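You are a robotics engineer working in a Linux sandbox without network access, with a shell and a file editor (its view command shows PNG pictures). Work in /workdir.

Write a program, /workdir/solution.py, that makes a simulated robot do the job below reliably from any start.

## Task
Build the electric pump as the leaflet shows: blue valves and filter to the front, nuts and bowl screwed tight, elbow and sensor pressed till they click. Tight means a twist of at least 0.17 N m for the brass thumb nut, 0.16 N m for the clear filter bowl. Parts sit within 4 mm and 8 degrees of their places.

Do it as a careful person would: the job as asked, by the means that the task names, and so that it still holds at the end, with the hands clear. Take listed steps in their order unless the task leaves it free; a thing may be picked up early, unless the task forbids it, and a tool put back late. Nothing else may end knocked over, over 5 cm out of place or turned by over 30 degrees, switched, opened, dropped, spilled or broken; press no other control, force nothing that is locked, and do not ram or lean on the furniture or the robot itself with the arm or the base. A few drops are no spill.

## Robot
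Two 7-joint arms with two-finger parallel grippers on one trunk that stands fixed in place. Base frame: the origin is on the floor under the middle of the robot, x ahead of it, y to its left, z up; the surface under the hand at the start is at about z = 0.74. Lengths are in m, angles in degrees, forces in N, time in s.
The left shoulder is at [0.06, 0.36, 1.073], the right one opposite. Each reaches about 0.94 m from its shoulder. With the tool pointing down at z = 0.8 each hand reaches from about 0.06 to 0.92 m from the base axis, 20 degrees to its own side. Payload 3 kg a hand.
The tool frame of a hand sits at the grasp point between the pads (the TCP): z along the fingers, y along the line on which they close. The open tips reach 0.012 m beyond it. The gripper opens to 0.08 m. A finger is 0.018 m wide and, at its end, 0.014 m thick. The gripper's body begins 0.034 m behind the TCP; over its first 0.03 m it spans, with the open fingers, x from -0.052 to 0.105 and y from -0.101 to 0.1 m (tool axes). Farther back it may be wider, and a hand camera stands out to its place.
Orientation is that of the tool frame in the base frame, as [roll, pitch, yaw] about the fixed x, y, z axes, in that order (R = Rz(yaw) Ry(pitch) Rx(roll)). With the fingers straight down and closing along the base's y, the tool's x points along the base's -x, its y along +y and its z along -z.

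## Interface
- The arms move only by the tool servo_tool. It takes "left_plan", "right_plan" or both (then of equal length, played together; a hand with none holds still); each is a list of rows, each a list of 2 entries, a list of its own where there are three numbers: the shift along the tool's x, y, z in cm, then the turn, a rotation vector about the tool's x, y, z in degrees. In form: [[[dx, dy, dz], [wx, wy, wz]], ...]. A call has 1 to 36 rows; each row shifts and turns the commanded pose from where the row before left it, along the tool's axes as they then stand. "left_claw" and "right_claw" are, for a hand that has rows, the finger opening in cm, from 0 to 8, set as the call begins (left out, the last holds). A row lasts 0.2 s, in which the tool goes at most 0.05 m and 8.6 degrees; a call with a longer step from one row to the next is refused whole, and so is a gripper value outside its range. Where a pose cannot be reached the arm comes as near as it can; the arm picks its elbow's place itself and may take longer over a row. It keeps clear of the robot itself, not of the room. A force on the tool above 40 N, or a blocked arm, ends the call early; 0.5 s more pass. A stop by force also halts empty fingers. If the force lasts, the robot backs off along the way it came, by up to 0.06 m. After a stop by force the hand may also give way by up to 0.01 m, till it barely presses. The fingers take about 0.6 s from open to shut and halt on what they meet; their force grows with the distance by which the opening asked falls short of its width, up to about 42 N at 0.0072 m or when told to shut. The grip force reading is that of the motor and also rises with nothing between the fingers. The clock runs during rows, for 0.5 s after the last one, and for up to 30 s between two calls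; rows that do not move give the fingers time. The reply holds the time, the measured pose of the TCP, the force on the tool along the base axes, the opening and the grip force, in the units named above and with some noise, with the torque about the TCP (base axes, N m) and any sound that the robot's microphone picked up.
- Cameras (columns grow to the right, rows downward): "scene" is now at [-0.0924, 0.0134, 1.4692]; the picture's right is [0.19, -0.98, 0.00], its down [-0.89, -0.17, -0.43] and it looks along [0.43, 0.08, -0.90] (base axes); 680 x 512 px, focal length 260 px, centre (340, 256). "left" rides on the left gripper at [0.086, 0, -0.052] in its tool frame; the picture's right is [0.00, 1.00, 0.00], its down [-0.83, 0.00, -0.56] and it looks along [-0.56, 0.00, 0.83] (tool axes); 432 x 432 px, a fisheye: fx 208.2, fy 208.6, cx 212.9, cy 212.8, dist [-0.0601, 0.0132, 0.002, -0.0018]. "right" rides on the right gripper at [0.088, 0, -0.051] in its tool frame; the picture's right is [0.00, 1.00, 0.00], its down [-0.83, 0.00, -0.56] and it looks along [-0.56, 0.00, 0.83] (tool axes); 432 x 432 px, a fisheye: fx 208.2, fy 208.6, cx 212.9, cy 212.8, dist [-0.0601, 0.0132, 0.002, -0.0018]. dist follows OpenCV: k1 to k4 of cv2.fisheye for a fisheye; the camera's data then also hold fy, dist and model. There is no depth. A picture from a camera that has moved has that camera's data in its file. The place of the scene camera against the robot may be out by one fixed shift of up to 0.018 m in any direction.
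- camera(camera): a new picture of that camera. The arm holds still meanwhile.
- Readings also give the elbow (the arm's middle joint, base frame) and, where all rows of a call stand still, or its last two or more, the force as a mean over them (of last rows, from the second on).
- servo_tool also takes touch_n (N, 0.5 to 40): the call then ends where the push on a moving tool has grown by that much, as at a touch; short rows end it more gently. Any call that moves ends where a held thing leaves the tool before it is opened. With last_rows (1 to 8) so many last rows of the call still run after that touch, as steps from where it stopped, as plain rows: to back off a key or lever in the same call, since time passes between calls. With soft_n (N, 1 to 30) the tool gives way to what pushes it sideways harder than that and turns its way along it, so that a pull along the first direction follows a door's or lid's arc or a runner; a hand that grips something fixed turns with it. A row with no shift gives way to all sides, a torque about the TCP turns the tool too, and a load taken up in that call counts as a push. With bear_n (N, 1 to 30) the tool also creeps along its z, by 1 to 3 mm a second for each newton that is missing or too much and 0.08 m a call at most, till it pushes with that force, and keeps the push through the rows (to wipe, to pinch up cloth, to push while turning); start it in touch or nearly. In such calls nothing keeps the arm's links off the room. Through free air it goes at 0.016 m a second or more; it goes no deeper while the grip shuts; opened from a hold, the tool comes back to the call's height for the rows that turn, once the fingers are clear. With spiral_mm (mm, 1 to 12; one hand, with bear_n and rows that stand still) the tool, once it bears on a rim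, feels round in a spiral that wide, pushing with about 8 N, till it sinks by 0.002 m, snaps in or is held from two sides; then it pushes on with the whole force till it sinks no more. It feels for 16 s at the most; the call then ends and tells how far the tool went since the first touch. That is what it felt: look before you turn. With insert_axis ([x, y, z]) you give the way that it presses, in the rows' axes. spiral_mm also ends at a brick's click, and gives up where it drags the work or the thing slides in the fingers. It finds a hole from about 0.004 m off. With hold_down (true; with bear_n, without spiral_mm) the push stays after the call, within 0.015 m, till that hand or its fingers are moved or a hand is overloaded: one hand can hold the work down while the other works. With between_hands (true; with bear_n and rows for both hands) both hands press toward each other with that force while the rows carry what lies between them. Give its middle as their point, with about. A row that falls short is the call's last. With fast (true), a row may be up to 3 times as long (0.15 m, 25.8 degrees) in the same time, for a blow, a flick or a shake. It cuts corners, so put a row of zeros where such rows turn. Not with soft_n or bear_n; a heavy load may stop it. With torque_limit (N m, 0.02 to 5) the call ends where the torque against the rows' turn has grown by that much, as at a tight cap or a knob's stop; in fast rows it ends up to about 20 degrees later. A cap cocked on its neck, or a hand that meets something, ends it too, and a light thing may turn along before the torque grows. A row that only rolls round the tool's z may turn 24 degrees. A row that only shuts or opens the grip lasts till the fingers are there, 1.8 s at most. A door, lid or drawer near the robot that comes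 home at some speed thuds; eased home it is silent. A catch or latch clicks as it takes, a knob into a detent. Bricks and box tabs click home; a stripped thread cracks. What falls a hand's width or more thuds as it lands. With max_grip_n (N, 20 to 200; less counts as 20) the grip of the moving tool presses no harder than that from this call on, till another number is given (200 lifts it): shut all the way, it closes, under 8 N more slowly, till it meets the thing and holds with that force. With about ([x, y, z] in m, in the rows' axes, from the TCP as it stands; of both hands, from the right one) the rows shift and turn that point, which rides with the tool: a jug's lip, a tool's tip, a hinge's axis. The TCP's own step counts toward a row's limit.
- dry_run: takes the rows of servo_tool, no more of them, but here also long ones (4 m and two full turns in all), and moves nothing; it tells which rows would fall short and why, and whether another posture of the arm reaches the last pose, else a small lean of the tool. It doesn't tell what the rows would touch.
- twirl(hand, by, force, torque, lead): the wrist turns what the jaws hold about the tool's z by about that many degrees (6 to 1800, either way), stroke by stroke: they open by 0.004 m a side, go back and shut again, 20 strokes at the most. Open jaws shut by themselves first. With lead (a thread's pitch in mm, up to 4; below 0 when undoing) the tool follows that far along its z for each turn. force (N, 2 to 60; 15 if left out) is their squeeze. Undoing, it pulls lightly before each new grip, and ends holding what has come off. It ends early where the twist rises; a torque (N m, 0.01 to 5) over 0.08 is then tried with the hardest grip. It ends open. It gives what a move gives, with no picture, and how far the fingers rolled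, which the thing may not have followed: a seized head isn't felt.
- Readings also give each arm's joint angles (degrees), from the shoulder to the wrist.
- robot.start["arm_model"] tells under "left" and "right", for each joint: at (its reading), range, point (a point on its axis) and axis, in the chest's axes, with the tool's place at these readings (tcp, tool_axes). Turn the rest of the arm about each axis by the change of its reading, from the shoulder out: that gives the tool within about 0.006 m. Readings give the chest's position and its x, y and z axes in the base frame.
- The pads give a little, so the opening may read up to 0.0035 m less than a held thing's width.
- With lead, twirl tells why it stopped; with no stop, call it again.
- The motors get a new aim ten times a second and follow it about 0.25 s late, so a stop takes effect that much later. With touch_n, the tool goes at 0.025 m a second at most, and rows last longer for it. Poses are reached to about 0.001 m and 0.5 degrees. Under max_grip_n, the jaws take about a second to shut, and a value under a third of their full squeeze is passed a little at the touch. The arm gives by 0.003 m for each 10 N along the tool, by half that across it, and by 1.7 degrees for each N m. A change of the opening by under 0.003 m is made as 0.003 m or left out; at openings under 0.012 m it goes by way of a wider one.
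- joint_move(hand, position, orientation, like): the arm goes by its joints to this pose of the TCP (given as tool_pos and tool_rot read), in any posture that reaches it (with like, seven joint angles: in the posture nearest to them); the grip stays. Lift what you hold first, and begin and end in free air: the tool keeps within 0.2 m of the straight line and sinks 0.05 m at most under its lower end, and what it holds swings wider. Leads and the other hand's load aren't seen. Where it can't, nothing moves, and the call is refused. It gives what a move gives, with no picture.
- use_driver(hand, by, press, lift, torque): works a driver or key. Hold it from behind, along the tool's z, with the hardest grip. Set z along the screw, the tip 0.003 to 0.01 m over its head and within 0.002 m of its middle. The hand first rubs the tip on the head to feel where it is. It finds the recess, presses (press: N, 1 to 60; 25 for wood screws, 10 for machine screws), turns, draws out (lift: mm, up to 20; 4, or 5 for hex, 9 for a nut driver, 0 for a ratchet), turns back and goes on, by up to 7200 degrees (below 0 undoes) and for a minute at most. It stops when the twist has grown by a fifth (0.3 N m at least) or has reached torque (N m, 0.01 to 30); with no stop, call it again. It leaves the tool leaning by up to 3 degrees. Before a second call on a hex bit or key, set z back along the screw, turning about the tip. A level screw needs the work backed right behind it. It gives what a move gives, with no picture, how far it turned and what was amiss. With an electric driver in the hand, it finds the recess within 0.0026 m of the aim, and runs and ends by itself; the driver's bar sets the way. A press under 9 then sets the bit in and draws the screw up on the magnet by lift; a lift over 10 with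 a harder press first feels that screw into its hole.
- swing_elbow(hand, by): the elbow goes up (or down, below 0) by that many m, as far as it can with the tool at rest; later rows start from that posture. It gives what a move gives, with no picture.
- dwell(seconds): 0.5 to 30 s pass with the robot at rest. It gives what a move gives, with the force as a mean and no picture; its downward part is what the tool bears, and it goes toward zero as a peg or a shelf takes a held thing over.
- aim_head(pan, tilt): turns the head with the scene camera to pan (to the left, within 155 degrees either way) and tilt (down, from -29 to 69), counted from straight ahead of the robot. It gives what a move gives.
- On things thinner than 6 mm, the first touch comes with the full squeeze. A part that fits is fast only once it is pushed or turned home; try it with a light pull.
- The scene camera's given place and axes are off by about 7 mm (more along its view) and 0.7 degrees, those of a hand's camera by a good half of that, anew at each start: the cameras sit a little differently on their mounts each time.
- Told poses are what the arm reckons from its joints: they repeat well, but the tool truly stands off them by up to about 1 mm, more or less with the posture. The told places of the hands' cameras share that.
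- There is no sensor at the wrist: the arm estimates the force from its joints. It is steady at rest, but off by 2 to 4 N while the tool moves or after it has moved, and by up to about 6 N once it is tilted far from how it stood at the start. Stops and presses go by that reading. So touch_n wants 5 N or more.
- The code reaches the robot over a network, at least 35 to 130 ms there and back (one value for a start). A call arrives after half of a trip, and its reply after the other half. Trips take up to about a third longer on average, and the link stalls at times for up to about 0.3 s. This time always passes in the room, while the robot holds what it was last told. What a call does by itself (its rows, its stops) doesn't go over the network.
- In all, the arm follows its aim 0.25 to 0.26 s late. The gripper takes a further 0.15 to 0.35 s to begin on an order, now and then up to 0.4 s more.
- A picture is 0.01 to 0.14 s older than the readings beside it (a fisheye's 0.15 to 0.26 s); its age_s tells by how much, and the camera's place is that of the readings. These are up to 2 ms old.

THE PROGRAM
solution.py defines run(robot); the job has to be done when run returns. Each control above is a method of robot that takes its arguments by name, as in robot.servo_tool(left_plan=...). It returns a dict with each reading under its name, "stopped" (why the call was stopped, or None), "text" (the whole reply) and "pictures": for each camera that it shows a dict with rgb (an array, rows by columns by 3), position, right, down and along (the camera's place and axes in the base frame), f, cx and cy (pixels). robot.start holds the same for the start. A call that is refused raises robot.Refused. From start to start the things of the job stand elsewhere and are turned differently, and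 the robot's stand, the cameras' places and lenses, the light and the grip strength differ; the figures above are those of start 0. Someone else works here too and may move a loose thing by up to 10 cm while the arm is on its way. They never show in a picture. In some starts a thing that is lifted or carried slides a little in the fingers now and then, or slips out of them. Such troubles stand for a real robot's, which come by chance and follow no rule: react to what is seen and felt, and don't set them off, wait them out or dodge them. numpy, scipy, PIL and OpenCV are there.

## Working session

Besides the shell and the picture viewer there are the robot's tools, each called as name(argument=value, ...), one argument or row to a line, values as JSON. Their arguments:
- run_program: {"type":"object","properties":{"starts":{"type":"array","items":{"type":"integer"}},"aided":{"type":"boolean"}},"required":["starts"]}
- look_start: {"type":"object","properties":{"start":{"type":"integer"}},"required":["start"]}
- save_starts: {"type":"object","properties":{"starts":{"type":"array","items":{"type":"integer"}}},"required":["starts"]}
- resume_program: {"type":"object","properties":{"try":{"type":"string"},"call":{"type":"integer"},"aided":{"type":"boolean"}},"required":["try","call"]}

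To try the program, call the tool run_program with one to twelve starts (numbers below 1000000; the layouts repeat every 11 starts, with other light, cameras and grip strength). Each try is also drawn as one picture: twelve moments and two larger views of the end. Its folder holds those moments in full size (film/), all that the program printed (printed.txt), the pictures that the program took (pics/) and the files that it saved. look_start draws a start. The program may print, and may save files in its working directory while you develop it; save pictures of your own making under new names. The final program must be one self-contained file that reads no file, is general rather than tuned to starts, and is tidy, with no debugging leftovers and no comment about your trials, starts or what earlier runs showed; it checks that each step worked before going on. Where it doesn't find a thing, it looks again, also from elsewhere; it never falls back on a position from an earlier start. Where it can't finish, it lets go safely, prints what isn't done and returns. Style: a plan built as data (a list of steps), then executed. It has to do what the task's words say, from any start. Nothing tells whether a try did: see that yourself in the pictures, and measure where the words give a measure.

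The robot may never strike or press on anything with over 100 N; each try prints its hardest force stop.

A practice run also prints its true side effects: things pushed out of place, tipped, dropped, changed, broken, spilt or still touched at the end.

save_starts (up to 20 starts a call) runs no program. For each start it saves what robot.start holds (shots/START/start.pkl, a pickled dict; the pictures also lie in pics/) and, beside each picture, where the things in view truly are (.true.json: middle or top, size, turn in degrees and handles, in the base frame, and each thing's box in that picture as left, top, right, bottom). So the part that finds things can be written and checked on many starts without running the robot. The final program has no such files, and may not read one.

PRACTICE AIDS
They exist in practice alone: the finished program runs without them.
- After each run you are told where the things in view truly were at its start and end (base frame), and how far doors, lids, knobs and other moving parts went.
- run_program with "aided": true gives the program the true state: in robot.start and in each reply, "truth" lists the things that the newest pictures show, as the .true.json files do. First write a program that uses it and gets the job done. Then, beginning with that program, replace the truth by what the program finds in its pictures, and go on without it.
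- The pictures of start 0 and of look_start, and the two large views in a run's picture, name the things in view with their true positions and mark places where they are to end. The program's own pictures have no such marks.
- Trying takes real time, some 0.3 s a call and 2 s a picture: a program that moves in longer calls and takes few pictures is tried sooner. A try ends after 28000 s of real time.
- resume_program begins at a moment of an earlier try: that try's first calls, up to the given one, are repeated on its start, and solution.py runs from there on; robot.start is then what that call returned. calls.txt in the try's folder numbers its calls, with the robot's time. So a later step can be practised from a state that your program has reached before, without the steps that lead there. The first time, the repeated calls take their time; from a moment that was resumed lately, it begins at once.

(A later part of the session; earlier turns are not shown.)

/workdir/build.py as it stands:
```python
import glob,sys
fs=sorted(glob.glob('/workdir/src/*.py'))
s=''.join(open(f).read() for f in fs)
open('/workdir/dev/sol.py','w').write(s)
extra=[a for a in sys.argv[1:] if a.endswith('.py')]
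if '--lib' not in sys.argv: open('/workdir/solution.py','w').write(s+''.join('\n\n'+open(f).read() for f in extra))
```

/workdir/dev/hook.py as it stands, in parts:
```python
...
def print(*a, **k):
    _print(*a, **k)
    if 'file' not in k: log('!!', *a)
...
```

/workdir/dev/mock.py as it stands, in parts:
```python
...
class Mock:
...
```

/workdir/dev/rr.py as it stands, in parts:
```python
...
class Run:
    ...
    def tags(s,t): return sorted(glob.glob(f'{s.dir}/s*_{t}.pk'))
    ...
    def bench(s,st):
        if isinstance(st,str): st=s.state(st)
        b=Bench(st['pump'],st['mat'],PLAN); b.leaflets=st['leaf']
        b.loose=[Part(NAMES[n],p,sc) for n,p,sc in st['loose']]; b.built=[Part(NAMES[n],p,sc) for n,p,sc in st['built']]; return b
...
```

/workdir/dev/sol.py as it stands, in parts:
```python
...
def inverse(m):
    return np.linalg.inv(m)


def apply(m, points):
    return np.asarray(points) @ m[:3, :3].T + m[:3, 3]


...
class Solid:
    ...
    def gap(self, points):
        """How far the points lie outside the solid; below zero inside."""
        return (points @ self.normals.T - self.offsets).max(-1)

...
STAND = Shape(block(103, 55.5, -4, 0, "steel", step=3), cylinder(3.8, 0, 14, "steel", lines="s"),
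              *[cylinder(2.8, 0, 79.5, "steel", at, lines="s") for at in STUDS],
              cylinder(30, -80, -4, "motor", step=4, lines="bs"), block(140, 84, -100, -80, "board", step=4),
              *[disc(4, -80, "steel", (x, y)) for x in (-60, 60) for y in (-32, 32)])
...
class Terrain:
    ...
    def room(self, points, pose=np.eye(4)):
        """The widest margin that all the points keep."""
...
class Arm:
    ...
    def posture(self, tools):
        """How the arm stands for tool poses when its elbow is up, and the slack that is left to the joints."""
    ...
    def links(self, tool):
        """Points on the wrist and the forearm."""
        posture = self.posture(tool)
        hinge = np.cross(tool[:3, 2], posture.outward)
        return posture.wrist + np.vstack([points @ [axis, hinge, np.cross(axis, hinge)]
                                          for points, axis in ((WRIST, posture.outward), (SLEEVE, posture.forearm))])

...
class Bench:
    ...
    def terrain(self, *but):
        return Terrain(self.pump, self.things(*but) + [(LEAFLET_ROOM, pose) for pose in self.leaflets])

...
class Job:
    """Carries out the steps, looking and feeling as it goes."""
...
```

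```bash
cd /workdir; grep -h "take\|slide\|pull mat\|!!" runs/024_start443/log.txt | head -16 | cut -c1-130; echo; grep -h "slide " runs/02[14]_start4*/log.txt | grep -v "slide bearing \[[45]" | cut -c1-110; export OMP_NUM_THREADS=1 OPENBLAS_NUM_THREADS=1; cd dev; timeout 560 python3 t_plan.py 1 5 9 4 2>&1 | grep -v "Warn\|servo_tool" | cut -c1-460
```

```text
32 52s take hub [439. -37.] right c3 0 0 (0, 0, 0)
52 117s slide bearing [358. 208.] right c22 [-69.6  -7.4] 16
61 168s take bowl [349. 115.] right c6 0 0 to [196. -20.]
77 203s take bearing [287. 203.] right c23 30 30 to [  76. -152.]
94 247s take bearing [  76. -152.] left c5 0 0 (0, 0, 3.5)
114 294s take housing [-146.  -85.] right c8 20 20 (0, 0, 0)
136 354s take diaphragm [190. 115.] right c6 10 10 (0, 0, 19.8)
156 409s take piston [306. 170.] right c8 10 10 (-16, 0, 20.6)
160 418s !! left piston: the piston lies otherwise than it seemed
160 418s take piston [307. 170.] right c12 13 30 (-16, 0, 20.6)
164 425s !! left piston: the piston lies otherwise than it seemed
164 425s take piston [306. 170.] right c12 10 30 (-16, 0, 20.6)
168 432s !! left piston: the piston lies otherwise than it seemed
168 432s take piston [307. 171.] right c14 10 20 (-16, 0, 20.6)
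188 473s slide piston [ 37. 109.] left c10 [ 30.3 -17.5] 6
198 535s take piston [67. 91.] right c11 30 30 (16, 0, 20.6)

52 121s slide bearing [ 42. 156.] left c11 [ -4.2 -19.6] 7
52 122s slide bearing [357. 208.] right c16 [-29.8  -3.2] 16
198 536s slide piston [ 37. 109.] left c13 [ 20.6 -28.3] 14
258 670s slide red valve [43. 80.] left c6 [14.3 32. ] 15
303 812s slide red valve [  3. 159.] left c10 [ 60.6 -35. ] 13
318 884s slide red valve [-12. -92.] right c4 [ -7.3 -34.2] 0
332 953s slide red valve [ 13. 153.] left c7 [47.6 15.4] 5
390 1131s slide red valve [ -14. -103.] right c5 [  7.3 -34.2] 0
148 410s slide piston [ 17. 100.] left c11 [ 43.2 -25.1] 11
214 496s slide valve plate [-184.   12.] left c5 [  7.3 -34.2] 4
146 366s slide piston [-8. 99.] right c7 [19.   6.2] 0
187 434s slide valve plate [ 22. 134.] left c13 [-20.6 -28.3] 24
52 119s slide bearing [ 42. 157.] left c11 [ -4.2 -19.6] 7
314 1500s slide diaphragm [  76. -116.] left c15 [-8.2 18.3] 0
52 117s slide bearing [358. 208.] right c22 [-69.6  -7.4] 16
188 473s slide piston [ 37. 109.] left c10 [ 30.3 -17.5] 6
142 346s slide piston [19. 99.] left c11 [ 43.3 -25. ] 11
154 356s slide valve plate [-185.   12.] left c5 [  7.3 -34.2] 4
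197 444s slide valve plate [ 22. 135.] left c12 [-20.6 -28.3] 24
1 cpu 84 t 709.9 hubL3(0,0) beaL15(10,10) houL7(10,10) MAT right [-50.  -0.  -0.] diaL8(20,20) pisL5(0,0) pisL5(10,10) plaL14(10,10) valL4(0,0) valL4(0,0) valL4(0,0) valL5(0,0) heaL3(10,10) nutL5(0,0) nutL5(0,0) filR2(10,10) bowR7(0,0)>[208. -32.] bowL1(0,0) elbL1(0,0) senL5(10,10) MAT right [50.  0.  0.]
5 cpu 209 t 833.3 hubR5(30,0) beaR11(30,50) cpu14 houL9(10,10) MAT right [-20.  -1.  -0.] diaR6(10,10) pisL5(0,0) SLIDE piston right [32. -3.] c13 lean 19 pisR24(50,50)>[  88. -140.] pisL5(0,0) cpu112 plaR3(10,10) valL4(0,0) valR5(0,0) valL4(0,0) valL5(10,10) heaL2(0,0) nutR11(0,0)>[  64. -116.] nutL5(0,0) nutR5(0,0) filR1(0,0) bowR2(0,0) elbR4(20,20) senR4(0,0) MAT right [20.  1.  0.]
9 cpu 153 t 796.7 hubR3(0,0) diaR20(0,0)>[  28. -116.] beaR15(40,40) cpu16 houL7(10,10) diaL9(0,0) pisL5(0,0) pisR5(10,10) SLIDE valve plate left [-21. -28.] c11 lean 22 plaL10(10,10) cpu56 valL4(0,0) valR24(1,1)>[  44. -109.] valR16(11,90)>[-16. -12.] valL4(0,0) valL4(0,0) valL5(10,10) heaL2(0,0) nutL5(0,0) nutR5(0,0) filR1(0,0) bowR1(0,0) elbL4(20,20) cpu10 senR4(10,10)
4 cpu 93 t 650.4 hubR10(40,40) beaR5(0,0) houL8(10,10) cpu11 diaR5(10,10) pisL5(0,0) cpu11 pisR5(0,0) plaL10(20,20) valL4(0,0) valL4(0,0) valL4(0,0) valL5(10,10) heaL2(0,0) nutL5(0,0) nutL5(0,0) filR1(0,0) bowR1(0,0) elbL1(0,0) senR4(0,0)
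```

run_program(
  starts=[451,452,453,454,455,456,457,458,459,460,461,470],
  aided=true,
)

```text
start 451: the program ran to its end; ended at 998 s after 379 calls; force stops 0; side effects: none; picture: runs/025_start451/film.png
truly, at the start (base frame, m): brass drive hub middle [0.642, 0.124, 0.748], turned -164.0 degrees; steel bearing middle [0.321, 0.017, 0.745], turned 134.0 degrees; grey drive housing middle [0.379, 0.153, 0.75], turned 95.0 degrees; black diaphragm middle [0.609, -0.03, 0.758], turned -90.0 degrees; orange piston middle [0.699, -0.171, 0.747], turned -136.0 degrees; orange piston middle [0.546, -0.106, 0.755], turned -2.0 degrees; cream valve plate middle [0.403, 0.329, 0.749], turned 86.0 degrees; blue inlet valve middle [0.387, 0.033, 0.755], turned -26.0 degrees; blue inlet valve middle [0.379, -0.1, 0.758], turned -90.0 degrees; red outlet valve middle [0.379, -0.045, 0.758], turned -90.0 degrees; red outlet valve middle [0.379, -0.155, 0.758], turned -90.0 degrees; black pump head middle [0.43, 0.482, 0.756], turned 70.0 degrees; gauze filter middle [0.584, -0.125, 0.766], turned -90.0 degrees; brass thumb nut middle [0.439, -0.125, 0.755], turned -90.0 degrees; brass thumb nut middle [0.504, -0.125, 0.755], turned -90.0 degrees; clear filter bowl middle [0.557, -0.181, 0.766], turned -16.0 degrees
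truly, at the end (base frame, m): 
gm
diaphragm on the housing: the fingers met something on their way to the diaphragm
diaphragm on the housing: the fingers met something on their way to the diaphragm
diaphragm on the housing: the fingers met something on their way to the diaphragm
diaphragm on the housing: the fingers met something on their way to the diaphragm
diaphragm on the housing: the fingers met something on their way to the diaphragm
diaphragm on the housing: the fingers met something on their way to the diaphragm
diaphragm on the housing: the fingers met something on their way to the diaphragm
diaphragm on the housing: the fingers met something on their way to the diaphragm
diaphragm on the housing: the fingers met something on their way to the diaphragm
diaphragm on the housing: the fingers met something on their way to the diaphragm
diaphragm on the housing: the fingers met something on their way to the diaphragm
diaphragm on the housing: the fingers met something on their way to the diaphragm
diaphragm on the housing: the fingers met something on their way to the diaphragm
diaphragm on the housing: the fingers met something on their way to the diaphragm
diaphragm on the housing: the fingers met something on their way to the diaphragm
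diaphragm on the housing: the fingers met something on their way to the diaphragm
diaphragm on the housing: the fingers met something on their way to the diaphragm
diaphragm on the housing: the fingers met something on their way to the diaphragm
diaphragm on the housing: the fingers met something on their way to the diaphragm
diaphragm on the housing: the fingers met something on their way to the diaphragm
diaphragm on the housing: the fingers met something on their way to the diaphragm
diaphragm on the housing: the fingers met something on their way to the diaphragm
diaphragm on the housing: the fingers met something on their way to the diaphragm
diaphragm on the housing: the fingers met something on their way to the diaphragm
diaphragm on the housing: the fingers met something on their way to the diaphragm
diaphragm on the housing: the fingers met something on their way to the diaphragm
Stopped: too many setbacks.  Not done: diaphragm on the housing; left piston; right piston; valve plate, blue rings to the front; left red valve; right red valve; left blue valve; right blue valve; pump head, filter socket to the front; left thumb nut; right thumb nut; filter in its socket; bowl over the filter; elbow in the rear port; sensor in the middle port.

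start 452: the program ran to its end; ended at 1474 s after 481 calls; force stops 0; side effects: none; picture: runs/025_start452/film.png
truly, at the start (base frame, m): brass drive hub middle [0.586, 0.16, 0.748], turned 25.0 degrees; steel bearing middle [0.85, 0.168, 0.745], turned 16.0 degrees; grey drive housing middle [0.571, 0.256, 0.75], turned 33.0 degrees; black diaphragm middle [0.847, 0.013, 0.758], turned -90.0 degrees; orange piston middle [0.609, -0.231, 0.747], turned 99.0 degrees; orange piston middle [0.592, -0.15, 0.755], turned -127.0 degrees; cream valve plate middle [0.674, 0.391, 0.749], turned -99.0 degrees; blue inlet valve middle [0.617, 0.052, 0.758], turned -90.0 degrees; red outlet valve middle [0.617, -0.003, 0.758], turned -90.0 degrees; black pump head middle [0.625, 0.609, 0.756], turned 151.0 degrees; gauze filter middle [0.822, -0.082, 0.766], turned -90.0 degrees; brass thumb nut middle [0.677, -0.082, 0.755], turned -90.0 degrees; brass thumb nut middle [0.742, -0.082, 0.755], turned -90.0 degrees; clear filter bowl middle [0.86, -0.157, 0.766], turned 158.0 degrees; white hose elbow middle [0.677, -0.158, 0.769], turned -90.0 degrees; green pressure sensor middle [0.742, -0.147, 0.762], turned -90.0 degrees
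truly, at the end (base frame, m): grey drive housing middle [0.694, 0.21, 0.851], turned 90.0 degrees; cream valve plate middle [0.694, 0.21, 0.875], turned -90.0 degrees; black pump head middle [0.686, 0.209, 0.9], turned -90.0 degrees; gauze filter middle [0.645, 0.21, 0.92], turned 12.0 degrees; brass thumb nut middle [0.694, 0.252, 0.911], turned 104.0 degrees; brass thumb nut middle [0.694, 0.168, 0.911], turned 152.0 degrees; clear filter bowl middle [0.645, 0.209, 0.926], turned 86.0 degrees; white hose elbow middle [0.734, 0.199, 0.918], turned -92.0 degrees; green pressure sensor middle [0.693, 0.209, 0.918], turned -89.0 degrees
pump head, filter socket to the front: the pump head is no longer there
The pump is built.

start 453: the program ran to its end; ended at 1890 s after 444 calls; force stops 0; side effects: none; picture: runs/025_start453/film.png
truly, at the start (base frame, m): brass drive hub middle [0.682, 0.056, 0.748], turned 71.0 degrees; steel bearing middle [0.837, 0.068, 0.745], turned 149.0 degrees; grey drive housing middle [0.607, 0.136, 0.75], turned -107.0 degrees; black diaphragm middle [0.888, -0.056, 0.758], turned -87.0 degrees; orange piston middle [0.634, -0.334, 0.747], turned 139.0 degrees; orange piston middle [0.77, -0.038, 0.755], turned 137.0 degrees; cream valve plate middle [0.647, 0.285, 0.749], turned 20.0 degrees; blue inlet valve middle [0.645, -0.048, 0.757], turned -18.0 degrees; blue inlet valve middle [0.656, -0.122, 0.757], turned -55.0 degrees; red outlet valve middle [0.659, -0.085, 0.758], turned -87.0 degrees; red outlet valve middle [0.666, -0.195, 0.758], turned -87.0 degrees; black pump head middle [0.66, 0.429, 0.756], turned 57.0 degrees; gauze filter middle [0.869, -0.153, 0.766], turned -87.0 degrees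; brass thumb nut middle [0.724, -0.161, 0.755], turned -87.0 degrees; brass thumb nut middle [0.789, -0.157, 0.755], turned -87.0 degrees; clear filter bowl middle [0.897, -0.216, 0.766], turned -87.0 degrees
truly, at the end (base frame, m): brass drive hub middle [0.744, 0.11, 0.849], turned 62.0 degrees; steel bearing middle [0.838, 0.073, 0.745], turned 151.0 degrees; grey drive housing middle [0.607, 0.136, 0.75], turned -107.0 degrees; black diaphragm middle [0.891, -0.059, 0.758], turned -88.0 degrees; orange piston middle [0.631, -0.342, 0.747], turned 130.0 degrees; orange piston middle [0.773, -0.039, 0.755], turned 136.0 degrees; cream valve plate middle [0.647, 0.285, 0.749], turned 20.0 degrees; blue inlet valve middle [0.648, -0.047, 0.757], turned -19.0 degrees; blue inlet valve middle [0.657, -0.122, 0.757], turned -56.0 degrees; red outlet valve middle [0.662, -0.084, 0.758], turned -88.0 degrees; black pump head middle [0.66, 0.429, 0.756], turned 57.0 degrees; gauze filter middle [0.87, -0.155, 0.766], turned -88.0 degrees; brass thumb nut middle [0.725, -0.162, 0.755], turned -88.0 degrees; brass thumb nut middle [0.79, -0.159, 0.755], turned -88.0 degrees; clear filter bowl middle [0.898, -0.219, 0.766], turned -88.0 degrees; white hose elbow middle [0.728, -0.237, 0.769], turned -88.0 degrees
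than it seemed
bearing on the hub: the bearing lies otherwise than it seemed
bearing on the hub: there is no way to take the bearing
bearing on the hub: there is no way to take the bearing
bearing on the hub: there is no way to take the bearing
bearing on the hub: there is no way to take the bearing
bearing on the hub: there is no way to take the bearing
bearing on the hub: there is no way to take the bearing
bearing on the hub: there is no way to take the bearing
bearing on the hub: there is no way to take the bearing
bearing on the hub: there is no way to take the bearing
bearing on the hub: there is no way to take the bearing
bearing on the hub: there is no way to take the bearing
bearing on the hub: there is no way to take the bearing
bearing on the hub: there is no way to take the bearing
bearing on the hub: there is no way to take the bearing
bearing on the hub: there is no way to take the bearing
bearing on the hub: there is no way to take the bearing
bearing on the hub: there is no way to take the bearing
bearing on the hub: there is no way to take the bearing
bearing on the hub: there is no way to take the bearing
bearing on the hub: there is no way to take the bearing
bearing on the hub: there is no way to take the bearing
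bearing on the hub: there is no way to take the bearing
bearing on the hub: there is no way to take the bearing
bearing on the hub: there is no way to take the bearing
bearing on the hub: there is no way to take the bearing
bearing on the hub: there is no way to take the bearing
bearing on the hub: there is no way to take the bearing
bearing on the hub: there is no way to take the bearing
bearing on the hub: there is no way to take the bearing
bearing on the hub: there is no way to take the bearing
bearing on the hub: there is no way to take the bearing
bearing on the hub: there is no way to take the bearing
bearing on the hub: there is no way to take the bearing
bearing on the hub: there is no way to take the bearing
bearing on the hub: there is no way to take the bearing
bearing on the hub: there is no way to take the bearing
Stopped: too many setbacks.  Not done: bearing on the hub; housing on the studs; diaphragm on the housing; left piston; right piston; valve plate, blue rings to the front; left red valve; right red valve; left blue valve; right blue valve; pump head, filter socket to the front; left thumb nut; right thumb nut; filter in its socket; bowl over the filter; elbow in the rear port; sensor in the middle port.

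start 454: the program ran to its end; ended at 1625 s after 484 calls; force stops 0; side effects: none; picture: runs/025_start454/film.png
truly, at the start (base frame, m): brass drive hub middle [0.657, -0.327, 0.748], turned 139.0 degrees; steel bearing middle [0.902, -0.246, 0.745], turned 93.0 degrees; grey drive housing middle [0.61, 0.256, 0.75], turned -158.0 degrees; black diaphragm middle [0.809, -0.08, 0.758], turned -90.0 degrees; orange piston middle [0.863, -0.197, 0.749], turned 28.0 degrees; orange piston middle [0.803, 0.073, 0.747], turned 99.0 degrees; cream valve plate middle [0.582, 0.089, 0.749], turned 154.0 degrees; blue inlet valve middle [0.579, -0.04, 0.758], turned -90.0 degrees; blue inlet valve middle [0.553, -0.139, 0.755], turned -104.0 degrees; red outlet valve middle [0.579, -0.095, 0.758], turned -90.0 degrees; red outlet valve middle [0.579, -0.205, 0.758], turned -90.0 degrees; black pump head middle [0.641, 0.535, 0.756], turned -16.0 degrees; gauze filter middle [0.784, -0.175, 0.766], turned -90.0 degrees; brass thumb nut middle [0.639, -0.175, 0.755], turned -90.0 degrees; brass thumb nut middle [0.704, -0.175, 0.755], turned -90.0 degrees; clear filter bowl middle [0.809, -0.24, 0.766], turned -90.0 degrees
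truly, at the end (base frame, m): grey drive housing middle [0.693, 0.11, 0.851], turned -90.0 degrees; black diaphragm middle [0.694, 0.11, 0.863], turned -90.0 degrees; cream valve plate middle [0.694, 0.11, 0.875], turned -90.0 degrees; black pump head middle [0.688, 0.11, 0.9], turned -90.0 degrees; gauze filter middle [0.647, 0.11, 0.92], turned -172.0 degrees; brass thumb nut middle [0.694, 0.152, 0.911], turned 103.0 degrees; brass thumb nut middle [0.694, 0.068, 0.911], turned 144.0 degrees; clear filter bowl middle [0.647, 0.11, 0.926], turned -95.0 degrees; white hose elbow middle [0.736, 0.1, 0.918], turned -90.0 degrees; green pressure sensor middle [0.695, 0.11, 0.918], turned 87.0 degrees
The pump is built.

start 455: the program ran to its end; ended at 1367 s after 418 calls; force stops 0; side effects: none; picture: runs/025_start455/film.png
truly, at the start (base frame, m): brass drive hub middle [0.845, -0.149, 0.748], turned 114.0 degrees; steel bearing middle [0.551, 0.152, 0.745], turned -22.0 degrees; grey drive housing middle [0.592, 0.45, 0.75], turned 138.0 degrees; black diaphragm middle [0.759, -0.03, 0.758], turned -90.0 degrees; orange piston middle [0.607, -0.045, 0.755], turned -34.0 degrees; orange piston middle [0.482, 0.085, 0.747], turned 170.0 degrees; cream valve plate middle [0.619, 0.29, 0.749], turned -74.0 degrees; blue inlet valve middle [0.545, 0.015, 0.757], turned 24.0 degrees; blue inlet valve middle [0.529, -0.1, 0.758], turned -90.0 degrees; red outlet valve middle [0.529, -0.045, 0.758], turned -90.0 degrees; red outlet valve middle [0.529, -0.155, 0.758], turned -90.0 degrees; black pump head middle [0.61, 0.602, 0.756], turned 12.0 degrees; gauze filter middle [0.734, -0.125, 0.766], turned -90.0 degrees; brass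 thumb nut middle [0.589, -0.125, 0.755], turned -90.0 degrees; brass thumb nut middle [0.654, -0.125, 0.755], turned -90.0 degrees; clear filter bowl middle [0.759, -0.19, 0.766], turned -90.0 degrees
truly, at the end (base frame, m): grey drive housing middle [0.645, 0.16, 0.851], turned 90.0 degrees; black diaphragm middle [0.645, 0.16, 0.863], turned -90.0 degrees; cream valve plate middle [0.644, 0.16, 0.875], turned -90.0 degrees; black pump head middle [0.638, 0.159, 0.9], turned -90.0 degrees; gauze filter middle [0.596, 0.159, 0.92], turned -170.0 degrees; brass thumb nut middle [0.644, 0.118, 0.911], turned 108.0 degrees; brass thumb nut middle [0.644, 0.202, 0.911], turned 155.0 degrees; clear filter bowl middle [0.597, 0.159, 0.926], turned -27.0 degrees; white hose elbow middle [0.686, 0.149, 0.918], turned -90.0 degrees; green pressure sensor middle [0.645, 0.159, 0.918], turned 92.0 degrees
The pump is built.

start 456: the program ran to its end; ended at 1737 s after 537 calls; force stops 0; side effects: none; picture: runs/025_start456/film.png
truly, at the start (base frame, m): brass drive hub middle [0.597, -0.302, 0.754], turned 171.0 degrees; steel bearing middle [0.761, -0.017, 0.752], turned -113.0 degrees; grey drive housing middle [0.668, 0.322, 0.75], turned -69.0 degrees; black diaphragm middle [0.84, -0.093, 0.758], turned -88.0 degrees; orange piston middle [0.792, 0.091, 0.747], turned -79.0 degrees; orange piston middle [0.533, -0.085, 0.747], turned 67.0 degrees; cream valve plate middle [0.576, 0.106, 0.749], turned 136.0 degrees; blue inlet valve middle [0.609, -0.061, 0.758], turned -88.0 degrees; blue inlet valve middle [0.613, -0.17, 0.758], turned -88.0 degrees; red outlet valve middle [0.611, -0.116, 0.758], turned -88.0 degrees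; red outlet valve middle [0.614, -0.225, 0.758], turned -88.0 degrees; black pump head middle [0.621, 0.551, 0.756], turned 47.0 degrees; gauze filter middle [0.818, -0.189, 0.766], turned -88.0 degrees; brass thumb nut middle [0.673, -0.194, 0.755], turned -88.0 degrees; brass thumb nut middle [0.74, -0.21, 0.755], turned -103.0 degrees; clear filter bowl middle [0.845, -0.253, 0.766], turned -88.0 degrees
truly, at the end (base frame, m): grey drive housing middle [0.695, 0.111, 0.851], turned -90.0 degrees; black diaphragm middle [0.695, 0.11, 0.863], turned -90.0 degrees; cream valve plate middle [0.695, 0.11, 0.875], turned -90.0 degrees; black pump head middle [0.688, 0.109, 0.9], turned -90.0 degrees; gauze filter middle [0.647, 0.11, 0.92], turned 127.0 degrees; brass thumb nut middle [0.694, 0.152, 0.911], turned 106.0 degrees; brass thumb nut middle [0.694, 0.068, 0.911], turned 121.0 degrees; clear filter bowl middle [0.647, 0.109, 0.926], turned -15.0 degrees; white hose elbow middle [0.736, 0.099, 0.918], turned -91.0 degrees; green pressure sensor middle [0.695, 0.109, 0.918], turned 89.0 degrees
left thumb nut: the thumb nut slipped out of the fingers
left thumb nut: the fingers missed the thumb nut
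left thumb nut: the thumb nut is no longer there
The pump is built.

start 457: the program ran to its end; ended at 1666 s after 517 calls; force stops 0; side effects: none; picture: runs/025_start457/film.png
truly, at the start (base frame, m): brass drive hub middle [0.445, 0.089, 0.748], turned -145.0 degrees; steel bearing middle [0.796, -0.093, 0.745], turned -13.0 degrees; grey drive housing middle [0.486, 0.277, 0.75], turned -107.0 degrees; black diaphragm middle [0.709, -0.03, 0.758], turned -90.0 degrees; orange piston middle [0.415, -0.006, 0.747], turned -176.0 degrees; orange piston middle [0.587, -0.303, 0.747], turned -161.0 degrees; cream valve plate middle [0.607, 0.344, 0.749], turned -89.0 degrees; blue inlet valve middle [0.479, 0.01, 0.758], turned -90.0 degrees; blue inlet valve middle [0.479, -0.1, 0.758], turned -90.0 degrees; red outlet valve middle [0.461, -0.029, 0.755], turned 43.0 degrees; red outlet valve middle [0.479, -0.155, 0.758], turned -90.0 degrees; black pump head middle [0.534, 0.527, 0.756], turned 15.0 degrees; gauze filter middle [0.711, -0.117, 0.766], turned -25.0 degrees; brass thumb nut middle [0.539, -0.125, 0.755], turned -90.0 degrees; brass thumb nut middle [0.604, -0.125, 0.755], turned -90.0 degrees; clear filter bowl middle [0.709, -0.19, 0.766], turned -90.0 degrees
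truly, at the end (base frame, m): grey drive housing middle [0.593, 0.16, 0.851], turned -90.0 degrees; cream valve plate middle [0.593, 0.16, 0.875], turned -90.0 degrees; black pump head middle [0.588, 0.159, 0.9], turned -90.0 degrees; gauze filter middle [0.546, 0.16, 0.92], turned -41.0 degrees; brass thumb nut middle [0.594, 0.202, 0.911], turned 104.0 degrees; brass thumb nut middle [0.594, 0.118, 0.911], turned 134.0 degrees; clear filter bowl middle [0.547, 0.159, 0.926], turned -22.0 degrees; white hose elbow middle [0.636, 0.149, 0.918], turned -88.0 degrees; green pressure sensor middle [0.595, 0.159, 0.918], turned 91.0 degrees
bearing on the hub: the bearing has turned in the fingers
left red valve: the red valve lies otherwise than it seemed
left thumb nut: the thumb nut slipped out of the fingers
right thumb nut: the thumb nut lies otherwise than it seemed
The pump is built.

start 458: the program ran to its end; ended at 1387 s after 421 calls; force stops 0; side effects: none; picture: runs/025_start458/film.png
truly, at the start (base frame, m): brass drive hub middle [0.5, 0.29, 0.748], turned 127.0 degrees; steel bearing middle [0.368, 0.223, 0.745], turned -115.0 degrees; grey drive housing middle [0.347, 0.33, 0.75], turned -104.0 degrees; black diaphragm middle [0.601, -0.022, 0.758], turned -83.0 degrees; orange piston middle [0.593, 0.168, 0.747], turned 127.0 degrees; orange piston middle [0.453, -0.025, 0.755], turned 152.0 degrees; cream valve plate middle [0.465, 0.394, 0.749], turned -107.0 degrees; blue inlet valve middle [0.368, -0.009, 0.758], turned -83.0 degrees; blue inlet valve middle [0.381, -0.118, 0.758], turned -83.0 degrees; red outlet valve middle [0.374, -0.064, 0.758], turned -83.0 degrees; red outlet valve middle [0.385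, -0.155, 0.757], turned 114.0 degrees; black pump head middle [0.419, 0.575, 0.756], turned -6.0 degrees; gauze filter middle [0.587, -0.12, 0.766], turned -83.0 degrees; brass thumb nut middle [0.452, -0.125, 0.755], turned 137.0 degrees; brass thumb nut middle [0.508, -0.129, 0.755], turned -83.0 degrees; clear filter bowl middle [0.619, -0.181, 0.766], turned -83.0 degrees
truly, at the end (base frame, m): grey drive housing middle [0.495, 0.16, 0.851], turned -90.0 degrees; cream valve plate middle [0.494, 0.159, 0.875], turned -90.0 degrees; black pump head middle [0.487, 0.161, 0.9], turned -91.0 degrees; gauze filter middle [0.446, 0.161, 0.92], turned 36.0 degrees; brass thumb nut middle [0.494, 0.118, 0.911], turned -25.0 degrees; brass thumb nut middle [0.494, 0.202, 0.911], turned 166.0 degrees; clear filter bowl middle [0.446, 0.161, 0.926], turned -55.0 degrees; white hose elbow middle [0.535, 0.149, 0.918], turned -90.0 degrees; green pressure sensor middle [0.494, 0.16, 0.918], turned 89.0 degrees
right piston: the piston lies otherwise than it seemed
The pump is built.

start 459: the program ran to its end; ended at 1631 s after 537 calls; force stops 0; side effects: none; picture: runs/025_start459/film.png
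truly, at the start (base frame, m): brass drive hub middle [0.528, 0.146, 0.748], turned 28.0 degrees; steel bearing middle [0.266, 0.064, 0.745], turned 116.0 degrees; grey drive housing middle [0.315, 0.224, 0.75], turned -28.0 degrees; black diaphragm middle [0.559, 0.02, 0.758], turned -90.0 degrees; orange piston middle [0.652, -0.003, 0.747], turned -6.0 degrees; orange piston middle [0.36, 0.117, 0.747], turned 97.0 degrees; cream valve plate middle [0.329, 0.355, 0.749], turned -124.0 degrees; blue inlet valve middle [0.329, 0.06, 0.758], turned -90.0 degrees; blue inlet valve middle [0.329, -0.05, 0.758], turned -90.0 degrees; red outlet valve middle [0.32, 0.028, 0.755], turned -179.0 degrees; red outlet valve middle [0.329, -0.105, 0.758], turned -90.0 degrees; black pump head middle [0.38, 0.56, 0.756], turned -166.0 degrees; gauze filter middle [0.534, -0.075, 0.766], turned -90.0 degrees; brass thumb nut middle [0.389, -0.075, 0.755], turned -90.0 degrees; brass thumb nut middle [0.454, -0.075, 0.755], turned -90.0 degrees; clear filter bowl middle [0.559, -0.14, 0.766], turned -90.0 degrees
truly, at the end (base frame, m): grey drive housing middle [0.443, 0.21, 0.851], turned 90.0 degrees; cream valve plate middle [0.444, 0.209, 0.875], turned -90.0 degrees; black pump head middle [0.436, 0.209, 0.9], turned -90.0 degrees; gauze filter middle [0.395, 0.209, 0.92], turned 33.0 degrees; brass thumb nut middle [0.444, 0.168, 0.911], turned 151.0 degrees; brass thumb nut middle [0.444, 0.252, 0.911], turned 155.0 degrees; clear filter bowl middle [0.395, 0.209, 0.926], turned -82.0 degrees; white hose elbow middle [0.484, 0.199, 0.918], turned -88.0 degrees; green pressure sensor middle [0.443, 0.209, 0.918], turned 88.0 degrees
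right piston: the fingers missed the piston
right piston: the piston is no longer there
The pump is built.

start 460: the program ran to its end; ended at 1624 s after 504 calls; force stops 0; side effects: none; picture: runs/025_start460/film.png
truly, at the start (base frame, m): brass drive hub middle [0.611, -0.366, 0.748], turned 145.0 degrees; steel bearing middle [0.891, -0.139, 0.745], turned -169.0 degrees; grey drive housing middle [0.593, 0.34, 0.75], turned 42.0 degrees; black diaphragm middle [0.804, -0.075, 0.758], turned -90.0 degrees; orange piston middle [0.596, 0.183, 0.747], turned 38.0 degrees; orange piston middle [0.552, -0.339, 0.747], turned -93.0 degrees; cream valve plate middle [0.828, 0.088, 0.749], turned 172.0 degrees; blue inlet valve middle [0.56, -0.049, 0.757], turned 56.0 degrees; blue inlet valve middle [0.574, -0.147, 0.758], turned -90.0 degrees; red outlet valve middle [0.574, -0.092, 0.758], turned -90.0 degrees; red outlet valve middle [0.585, -0.224, 0.755], turned -25.0 degrees; black pump head middle [0.596, 0.484, 0.756], turned 86.0 degrees; gauze filter middle [0.779, -0.17, 0.766], turned -90.0 degrees; brass thumb nut middle [0.634, -0.171, 0.755], turned -90.0 degrees; brass thumb nut middle [0.699, -0.171, 0.755], turned -90.0 degrees; clear filter bowl middle [0.813, -0.224, 0.766], turned 111.0 degrees
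truly, at the end (base frame, m): grey drive housing middle [0.693, 0.109, 0.851], turned 90.0 degrees; black diaphragm middle [0.693, 0.109, 0.863], turned 90.0 degrees; cream valve plate middle [0.695, 0.11, 0.875], turned -90.0 degrees; black pump head middle [0.687, 0.109, 0.9], turned -90.0 degrees; gauze filter middle [0.646, 0.11, 0.92], turned -87.0 degrees; brass thumb nut middle [0.694, 0.152, 0.911], turned 101.0 degrees; brass thumb nut middle [0.694, 0.068, 0.911], turned 108.0 degrees; clear filter bowl middle [0.646, 0.109, 0.926], turned 173.0 degrees; white hose elbow middle [0.735, 0.099, 0.918], turned -92.0 degrees; green pressure sensor middle [0.694, 0.109, 0.918], turned 90.0 degrees
valve plate, blue rings to the front: the hand did not arrive: the arm fell short
right thumb nut: the thumb nut lies otherwise than it seemed
The pump is built.

start 461: the program ran to its end; ended at 2063 s after 592 calls; force stops 0; side effects: none; picture: runs/025_start461/film.png
truly, at the start (base frame, m): brass drive hub middle [0.317, -0.227, 0.748], turned -152.0 degrees; steel bearing middle [0.531, 0.01, 0.753], turned 106.0 degrees; grey drive housing middle [0.359, 0.17, 0.75], turned -74.0 degrees; black diaphragm middle [0.624, -0.035, 0.758], turned -91.0 degrees; orange piston middle [0.625, 0.123, 0.747], turned -10.0 degrees; orange piston middle [0.709, -0.07, 0.747], turned 114.0 degrees; cream valve plate middle [0.335, 0.319, 0.749], turned 81.0 degrees; blue inlet valve middle [0.395, 0.007, 0.758], turned -91.0 degrees; blue inlet valve middle [0.394, -0.103, 0.758], turned -91.0 degrees; red outlet valve middle [0.394, -0.048, 0.758], turned -91.0 degrees; red outlet valve middle [0.393, -0.158, 0.758], turned -91.0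 degrees; black pump head middle [0.392, 0.466, 0.756], turned -168.0 degrees; gauze filter middle [0.591, -0.144, 0.766], turned 160.0 degrees; brass thumb nut middle [0.445, -0.143, 0.755], turned 96.0 degrees; brass thumb nut middle [0.519, -0.129, 0.755], turned -91.0 degrees; clear filter bowl middle [0.623, -0.195, 0.766], turned -91.0 degrees
truly, at the end (base frame, m): grey drive housing middle [0.493, 0.16, 0.851], turned -90.0 degrees; cream valve plate middle [0.493, 0.16, 0.875], turned -90.0 degrees; black pump head middle [0.488, 0.159, 0.9], turned -90.0 degrees; gauze filter middle [0.446, 0.16, 0.92], turned 90.0 degrees; brass thumb nut middle [0.494, 0.118, 0.911], turned -144.0 degrees; brass thumb nut middle [0.494, 0.202, 0.911], turned 150.0 degrees; clear filter bowl middle [0.447, 0.159, 0.926], turned -36.0 degrees; white hose elbow middle [0.536, 0.149, 0.918], turned -88.0 degrees; green pressure sensor middle [0.495, 0.159, 0.918], turned 92.0 degrees
hub on the shaft: the hub is no longer there
bearing on the hub: the bearing is no longer there
bearing on the hub: the bearing is no longer there
bearing on the hub: the bearing is no longer there
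left piston: the fingers met something on their way to the piston
left piston: the fingers met something on their way to the piston
left piston: the fingers met something on their way to the piston
right blue valve: the blue valve slipped out of the fingers
right blue valve: the blue valve is no longer there
The pump is built.

start 470: the program ran to its end; ended at 1527 s after 503 calls; force stops 0; side effects: none; picture: runs/025_start470/film.png
truly, at the start (base frame, m): brass drive hub middle [0.528, 0.146, 0.748], turned 28.0 degrees; steel bearing middle [0.266, 0.064, 0.745], turned 116.0 degrees; grey drive housing middle [0.315, 0.224, 0.75], turned -28.0 degrees; black diaphragm middle [0.559, 0.02, 0.758], turned -90.0 degrees; orange piston middle [0.652, -0.003, 0.747], turned -6.0 degrees; orange piston middle [0.36, 0.117, 0.747], turned 97.0 degrees; cream valve plate middle [0.329, 0.355, 0.749], turned -124.0 degrees; blue inlet valve middle [0.329, 0.06, 0.758], turned -90.0 degrees; blue inlet valve middle [0.329, -0.05, 0.758], turned -90.0 degrees; red outlet valve middle [0.32, 0.028, 0.755], turned -179.0 degrees; red outlet valve middle [0.329, -0.105, 0.758], turned -90.0 degrees; black pump head middle [0.38, 0.56, 0.756], turned -166.0 degrees; gauze filter middle [0.534, -0.075, 0.766], turned -90.0 degrees; brass thumb nut middle [0.389, -0.075, 0.755], turned -90.0 degrees; brass thumb nut middle [0.454, -0.075, 0.755], turned -90.0 degrees; clear filter bowl middle [0.559, -0.14, 0.766], turned -90.0 degrees
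truly, at the end (base frame, m): grey drive housing middle [0.444, 0.209, 0.851], turned 90.0 degrees; cream valve plate middle [0.443, 0.209, 0.875], turned -90.0 degrees; black pump head middle [0.438, 0.209, 0.9], turned -90.0 degrees; gauze filter middle [0.396, 0.209, 0.92], turned 29.0 degrees; brass thumb nut middle [0.444, 0.168, 0.911], turned 151.0 degrees; brass thumb nut middle [0.444, 0.252, 0.911], turned 153.0 degrees; clear filter bowl middle [0.397, 0.209, 0.926], turned -68.0 degrees; white hose elbow middle [0.486, 0.199, 0.918], turned -90.0 degrees; green pressure sensor middle [0.445, 0.209, 0.918], turned 92.0 degrees
left piston: the piston is no longer there
left red valve: the red valve lies otherwise than it seemed
The pump is built.
```

```bash
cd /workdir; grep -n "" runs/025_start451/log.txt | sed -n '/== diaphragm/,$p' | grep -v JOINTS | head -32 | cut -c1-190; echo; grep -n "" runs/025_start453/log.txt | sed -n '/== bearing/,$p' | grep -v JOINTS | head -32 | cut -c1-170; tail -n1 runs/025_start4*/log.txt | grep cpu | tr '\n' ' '
```

```text
25:92 232s == diaphragm on the housing cpu 91
26:92 232s take diaphragm [191. 115.] left c5 10 10 (0, 0, 19.8)
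27:97 248s   saw diaphragm 0.83 moved 1 e[-0.6 -0.9  0.3] tilt 0/0 yaw 0
28:97 248s   LOST filter 0.77 moved 0 e[-34.7  56.   -0.2] tilt 0/0
29:103 264s     servo  z 952.6 w 36.8 [ 1.5  0.3 -2.1] the held thing left the tool thud 
30:110 275s   FOUND diaphragm [ 61. 104.] 0.85 e[ 1.  -0.4 -4.7] tilt 0/176 yaw 2
31:110 275s !! diaphragm on the housing: the diaphragm slipped out of the fingers
32:110 275s slide diaphragm [ 61. 104.] right c15 [-14.2  32. ] 0
33:115 315s   saw diaphragm 0.80 moved 6 e[-1.3 -0.4  0.5] tilt 4/176 yaw -1
34:118 323s     servo  z 761.8 w 0.0 [-1.3 -0.8  2.2] TOUCH  
35:119 331s     servo {'bear_n': 5} z 757.7 w 0.0 [-4.9 -1.9  4.6]   
36:120 333s take diaphragm [ 46. 134.] right c11 0 0 (0, 0, 19.8)
37:122 340s   saw diaphragm 0.92 moved 10 (no truth)
38:122 340s !! diaphragm on the housing: the diaphragm lies otherwise than it seemed
39:122 340s take diaphragm [ 49. 125.] right c27 0 0 to [196.  -8.]
40:124 346s   saw diaphragm 0.93 moved 0 (no truth)
41:127 353s     servo  z 763.8 w 74.1 [-1.9 -2.   0.6] the arm was blocked (forearm on something outside)  
42:128 355s     servo  z 764.3 w 74.1 [-2.5 -3.1  1.8] the arm was blocked (forearm on something outside)  
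43:129 358s !! diaphragm on the housing: the fingers met something on their way to the diaphragm
44:129 358s take diaphragm [ 50. 125.] right c29 0 0 to [196.  -8.]
45:131 363s   saw diaphragm 0.94 moved 0 (no truth)
46:134 371s     servo  z 761.2 w 74.1 [-2.5 -0.6  2.2] the arm was blocked  
47:135 372s     servo  z 762.9 w 74.1 [-1.9 -1.   1.9] the arm was blocked (forearm on something outside)  
48:136 375s !! diaphragm on the housing: the fingers met something on their way to the diaphragm
49:136 375s take diaphragm [ 50. 124.] right c31 0 0 to [196.  -8.]
50:138 379s   saw diaphragm 0.93 moved 0 (no truth)
51:141 387s     servo  z 762.8 w 74.1 [-0.9 -0.5  1.7] the arm was blocked (forearm on something outside)  
52:143 391s !! diaphragm on the housing: the fingers met something on their way to the diaphragm
53:143 391s take diaphragm [ 50. 124.] right c33 0 0 to [196.  -8.]
54:145 396s   saw diaphragm 0.91 moved 0 (no truth)
55:148 403s     servo  z 763.0 w 74.1 [-1.1 -1.7  2.7] the arm was blocked (forearm on something outside)  
56:150 407s !! diaphragm on the housing: the fingers met something on their way to the diaphragm

10:52 120s == bearing on the hub cpu 59
11:52 120s pull mat right [  3.9 -69.9   0. ]
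12:55 161s     servo  z 760.0 w 0.0 [-1.8  0.1  0.7] TOUCH  
13:56 168s     servo {'bear_n': 12} z 759.9 w 0.0 [-1.5  5.5 11.6]   
14:61 176s   mat [67.  -0.7] 0.1
15:61 176s slide bearing [41. 93.] right c30 [13.9 -8. ] 58
16:65 217s   saw bearing 0.85 moved 2 e[ 0.7 -1.4 -0.3] tilt 0/0
17:68 223s     servo  z 764.4 w 0.0 [-1.2  0.1  0.8] TOUCH  
18:69 231s     servo {'bear_n': 5} z 758.5 w 0.0 [-1.   1.9  4.9]   
19:70 233s slide bearing [57. 85.] right c15 [ 43.3 -25. ] 44
20:74 268s   saw bearing 0.43 moved 19 e[-4.7 -5.5 11.8] tilt 90/0
21:74 268s !! bearing on the hub: the bearing lies otherwise than it seemed
22:74 268s slide bearing [43. 89.] right c12 [90.3 29.4] 25
23:79 311s   saw bearing 0.72 moved 14 e[ 1.2 -1.8 -0.3] tilt 0/0
24:79 311s !! bearing on the hub: the bearing lies otherwise than it seemed
25:79 311s !! bearing on the hub: there is no way to take the bearing
26:79 311s SEARCH bearing
27:89 358s   FOUND bearing [38. 94.] 0.66 e[ 0.4 -1.4 -0.3] tilt 0/0
28:89 358s !! bearing on the hub: there is no way to take the bearing
29:89 358s SEARCH bearing
30:99 400s   FOUND bearing [38. 94.] 0.69 e[ 0.2 -0.7 -0.3] tilt 0/0
31:99 400s !! bearing on the hub: there is no way to take the bearing
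32:99 400s SEARCH bearing
33:109 443s   FOUND bearing [38. 94.] 0.64 e[ 0.2 -0.5 -0.3] tilt 0/0
34:109 443s !! bearing on the hub: there is no way to take the bearing
35:109 443s SEARCH bearing
36:119 485s   FOUND bearing [38. 94.] 0.66 e[ 0.1 -0.6 -0.3] tilt 0/0
37:119 485s !! bearing on the hub: there is no way to take the bearing
38:119 485s SEARCH bearing
39:129 528s   FOUND bearing [38. 94.] 0.67 e[ 0.  -0.7 -0.3] tilt 0/0
40:129 528s !! bearing on the hub: there is no way to take the bearing
41:129 528s SEARCH bearing
379 998s end cpu 377 mem ['226352'] 481 1474s end cpu 262 mem ['218188'] 444 1890s end cpu 7090 mem ['213124'] 484 1625s end cpu 485 mem ['223188'] 418 1367s end cpu 200 mem ['207820'] 537 1737s end cpu 322 mem ['221764'] 517 1666s end cpu 324 mem ['242004'] 421 1387s end cpu 254 mem ['244712'] 537 1631s end cpu 245 mem ['214612'] 504 1624s end cpu 406 mem ['208300'] 592 2062s end cpu 436 mem ['239944'] 503 1526s end cpu 239 mem ['213348'] 
```

```bash
cd /workdir; grep "take\|slide" runs/025_start451/log.txt | tail -n 38 | cut -d' ' -f3- | uniq -c | cut -c1-90 | tail -n 12; export OMP_NUM_THREADS=1 OPENBLAS_NUM_THREADS=1; python3 build.py --lib; cd dev; cat > t_y.py <<'E'
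from rr import *
import mock
rob=mock.Mock(0); job=Job(rob); r=Run('025_start451'); a=job.arms[1]
for n in (122,124,131):
    tool=r.meta[n]['tool'].copy(); tool[2,3]=763.8; b=r.bench(r.tags('choose')[5]); P=inverse(b.pump); po=a.posture(tool)
    L=apply(P,a.links(tool))
    print(n,(P@tool)[:3,3],'x',(P@tool)[:3,0],'wrist',apply(P,po.wrist),'elbow',apply(P,po.elbow),'twist',po.twist,'slack',po.slack,'links room',b.terrain().room(a.links(tool)),'gap',min(s.gap(L).min() for s in STAND.solids))
    hinge=np.cross(tool[:3,2],po.outward); W=np.array([po.outward,hinge,tool[:3,2]])
    print('   studs in wrist frame',[(W@(apply(b.pump,(x,0,79.5))-po.wrist)).round() for x in (42,-42)], 'forearm',W@po.forearm)
E
python3 t_y.py; grep -n "JOINTS" ../runs/025_start451/log.txt | tail -n 3
```

```text
      1 take diaphragm [ 50. 124.] right c73 0 0 to [   4. -116.]
      1 take diaphragm [ 50. 124.] right c76 0 0 to [   4. -116.]
      1 take diaphragm [ 50. 125.] right c78 0 0 to [   4. -116.]
      1 take diaphragm [ 50. 124.] right c81 0 0 to [   4. -116.]
      1 take diaphragm [ 50. 125.] right c82 0 0 to [   4. -116.]
      1 take diaphragm [ 50. 124.] right c85 0 0 to [   4. -116.]
      1 take diaphragm [ 50. 125.] right c86 0 0 to [   4. -116.]
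      1 take diaphragm [ 50. 124.] right c88 0 0 to [   4. -116.]
      1 take diaphragm [ 50. 124.] right c90 0 0 to [   4. -116.]
      1 take diaphragm [ 50. 124.] right c93 0 0 to [   4. -116.]
      1 take diaphragm [ 50. 124.] right c94 0 0 to [   4. -116.]
      1 take diaphragm [ 50. 124.] right c96 0 0 to [   4. -116.]
122 [ 37.75 137.92 -77.1 ] x [ 0.91 -0.41  0.  ] wrist [ 94.17  70.61 129.98] elbow [ 316.67 -193.02  317.82] twist 25.22138461066305 slack 39.378518178003105 links room 14 gap 34.43298895504614
   studs in wrist frame [array([-20., -86.,  50.]), array([  34., -150.,   50.])] forearm [0.76 0.   0.65]
124 [ 15.95 139.82 -77.1 ] x [ 0.91 -0.41  0.  ] wrist [ 73.7   73.66 129.98] elbow [ 308.54 -193.44  296.71] twist 24.075969073274138 slack 31.88992592054558 links room 14 gap 21.724291705630066
   studs in wrist frame [array([-34., -73.,  50.]), array([  21., -136.,   50.])] forearm [0.8 0.  0.6]
131 [ 16.45 139.82 -77.1 ] x [ 0.91 -0.42  0.  ] wrist [ 74.45  73.44 129.84] elbow [ 308.81 -193.44  297.59] twist 24.042121447027597 slack 32.520734516488005 links room 14 gap 22.044068731696775
   studs in wrist frame [array([-34., -73.,  50.]), array([  22., -136.,   50.])] forearm [0.79 0.   0.61]
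```

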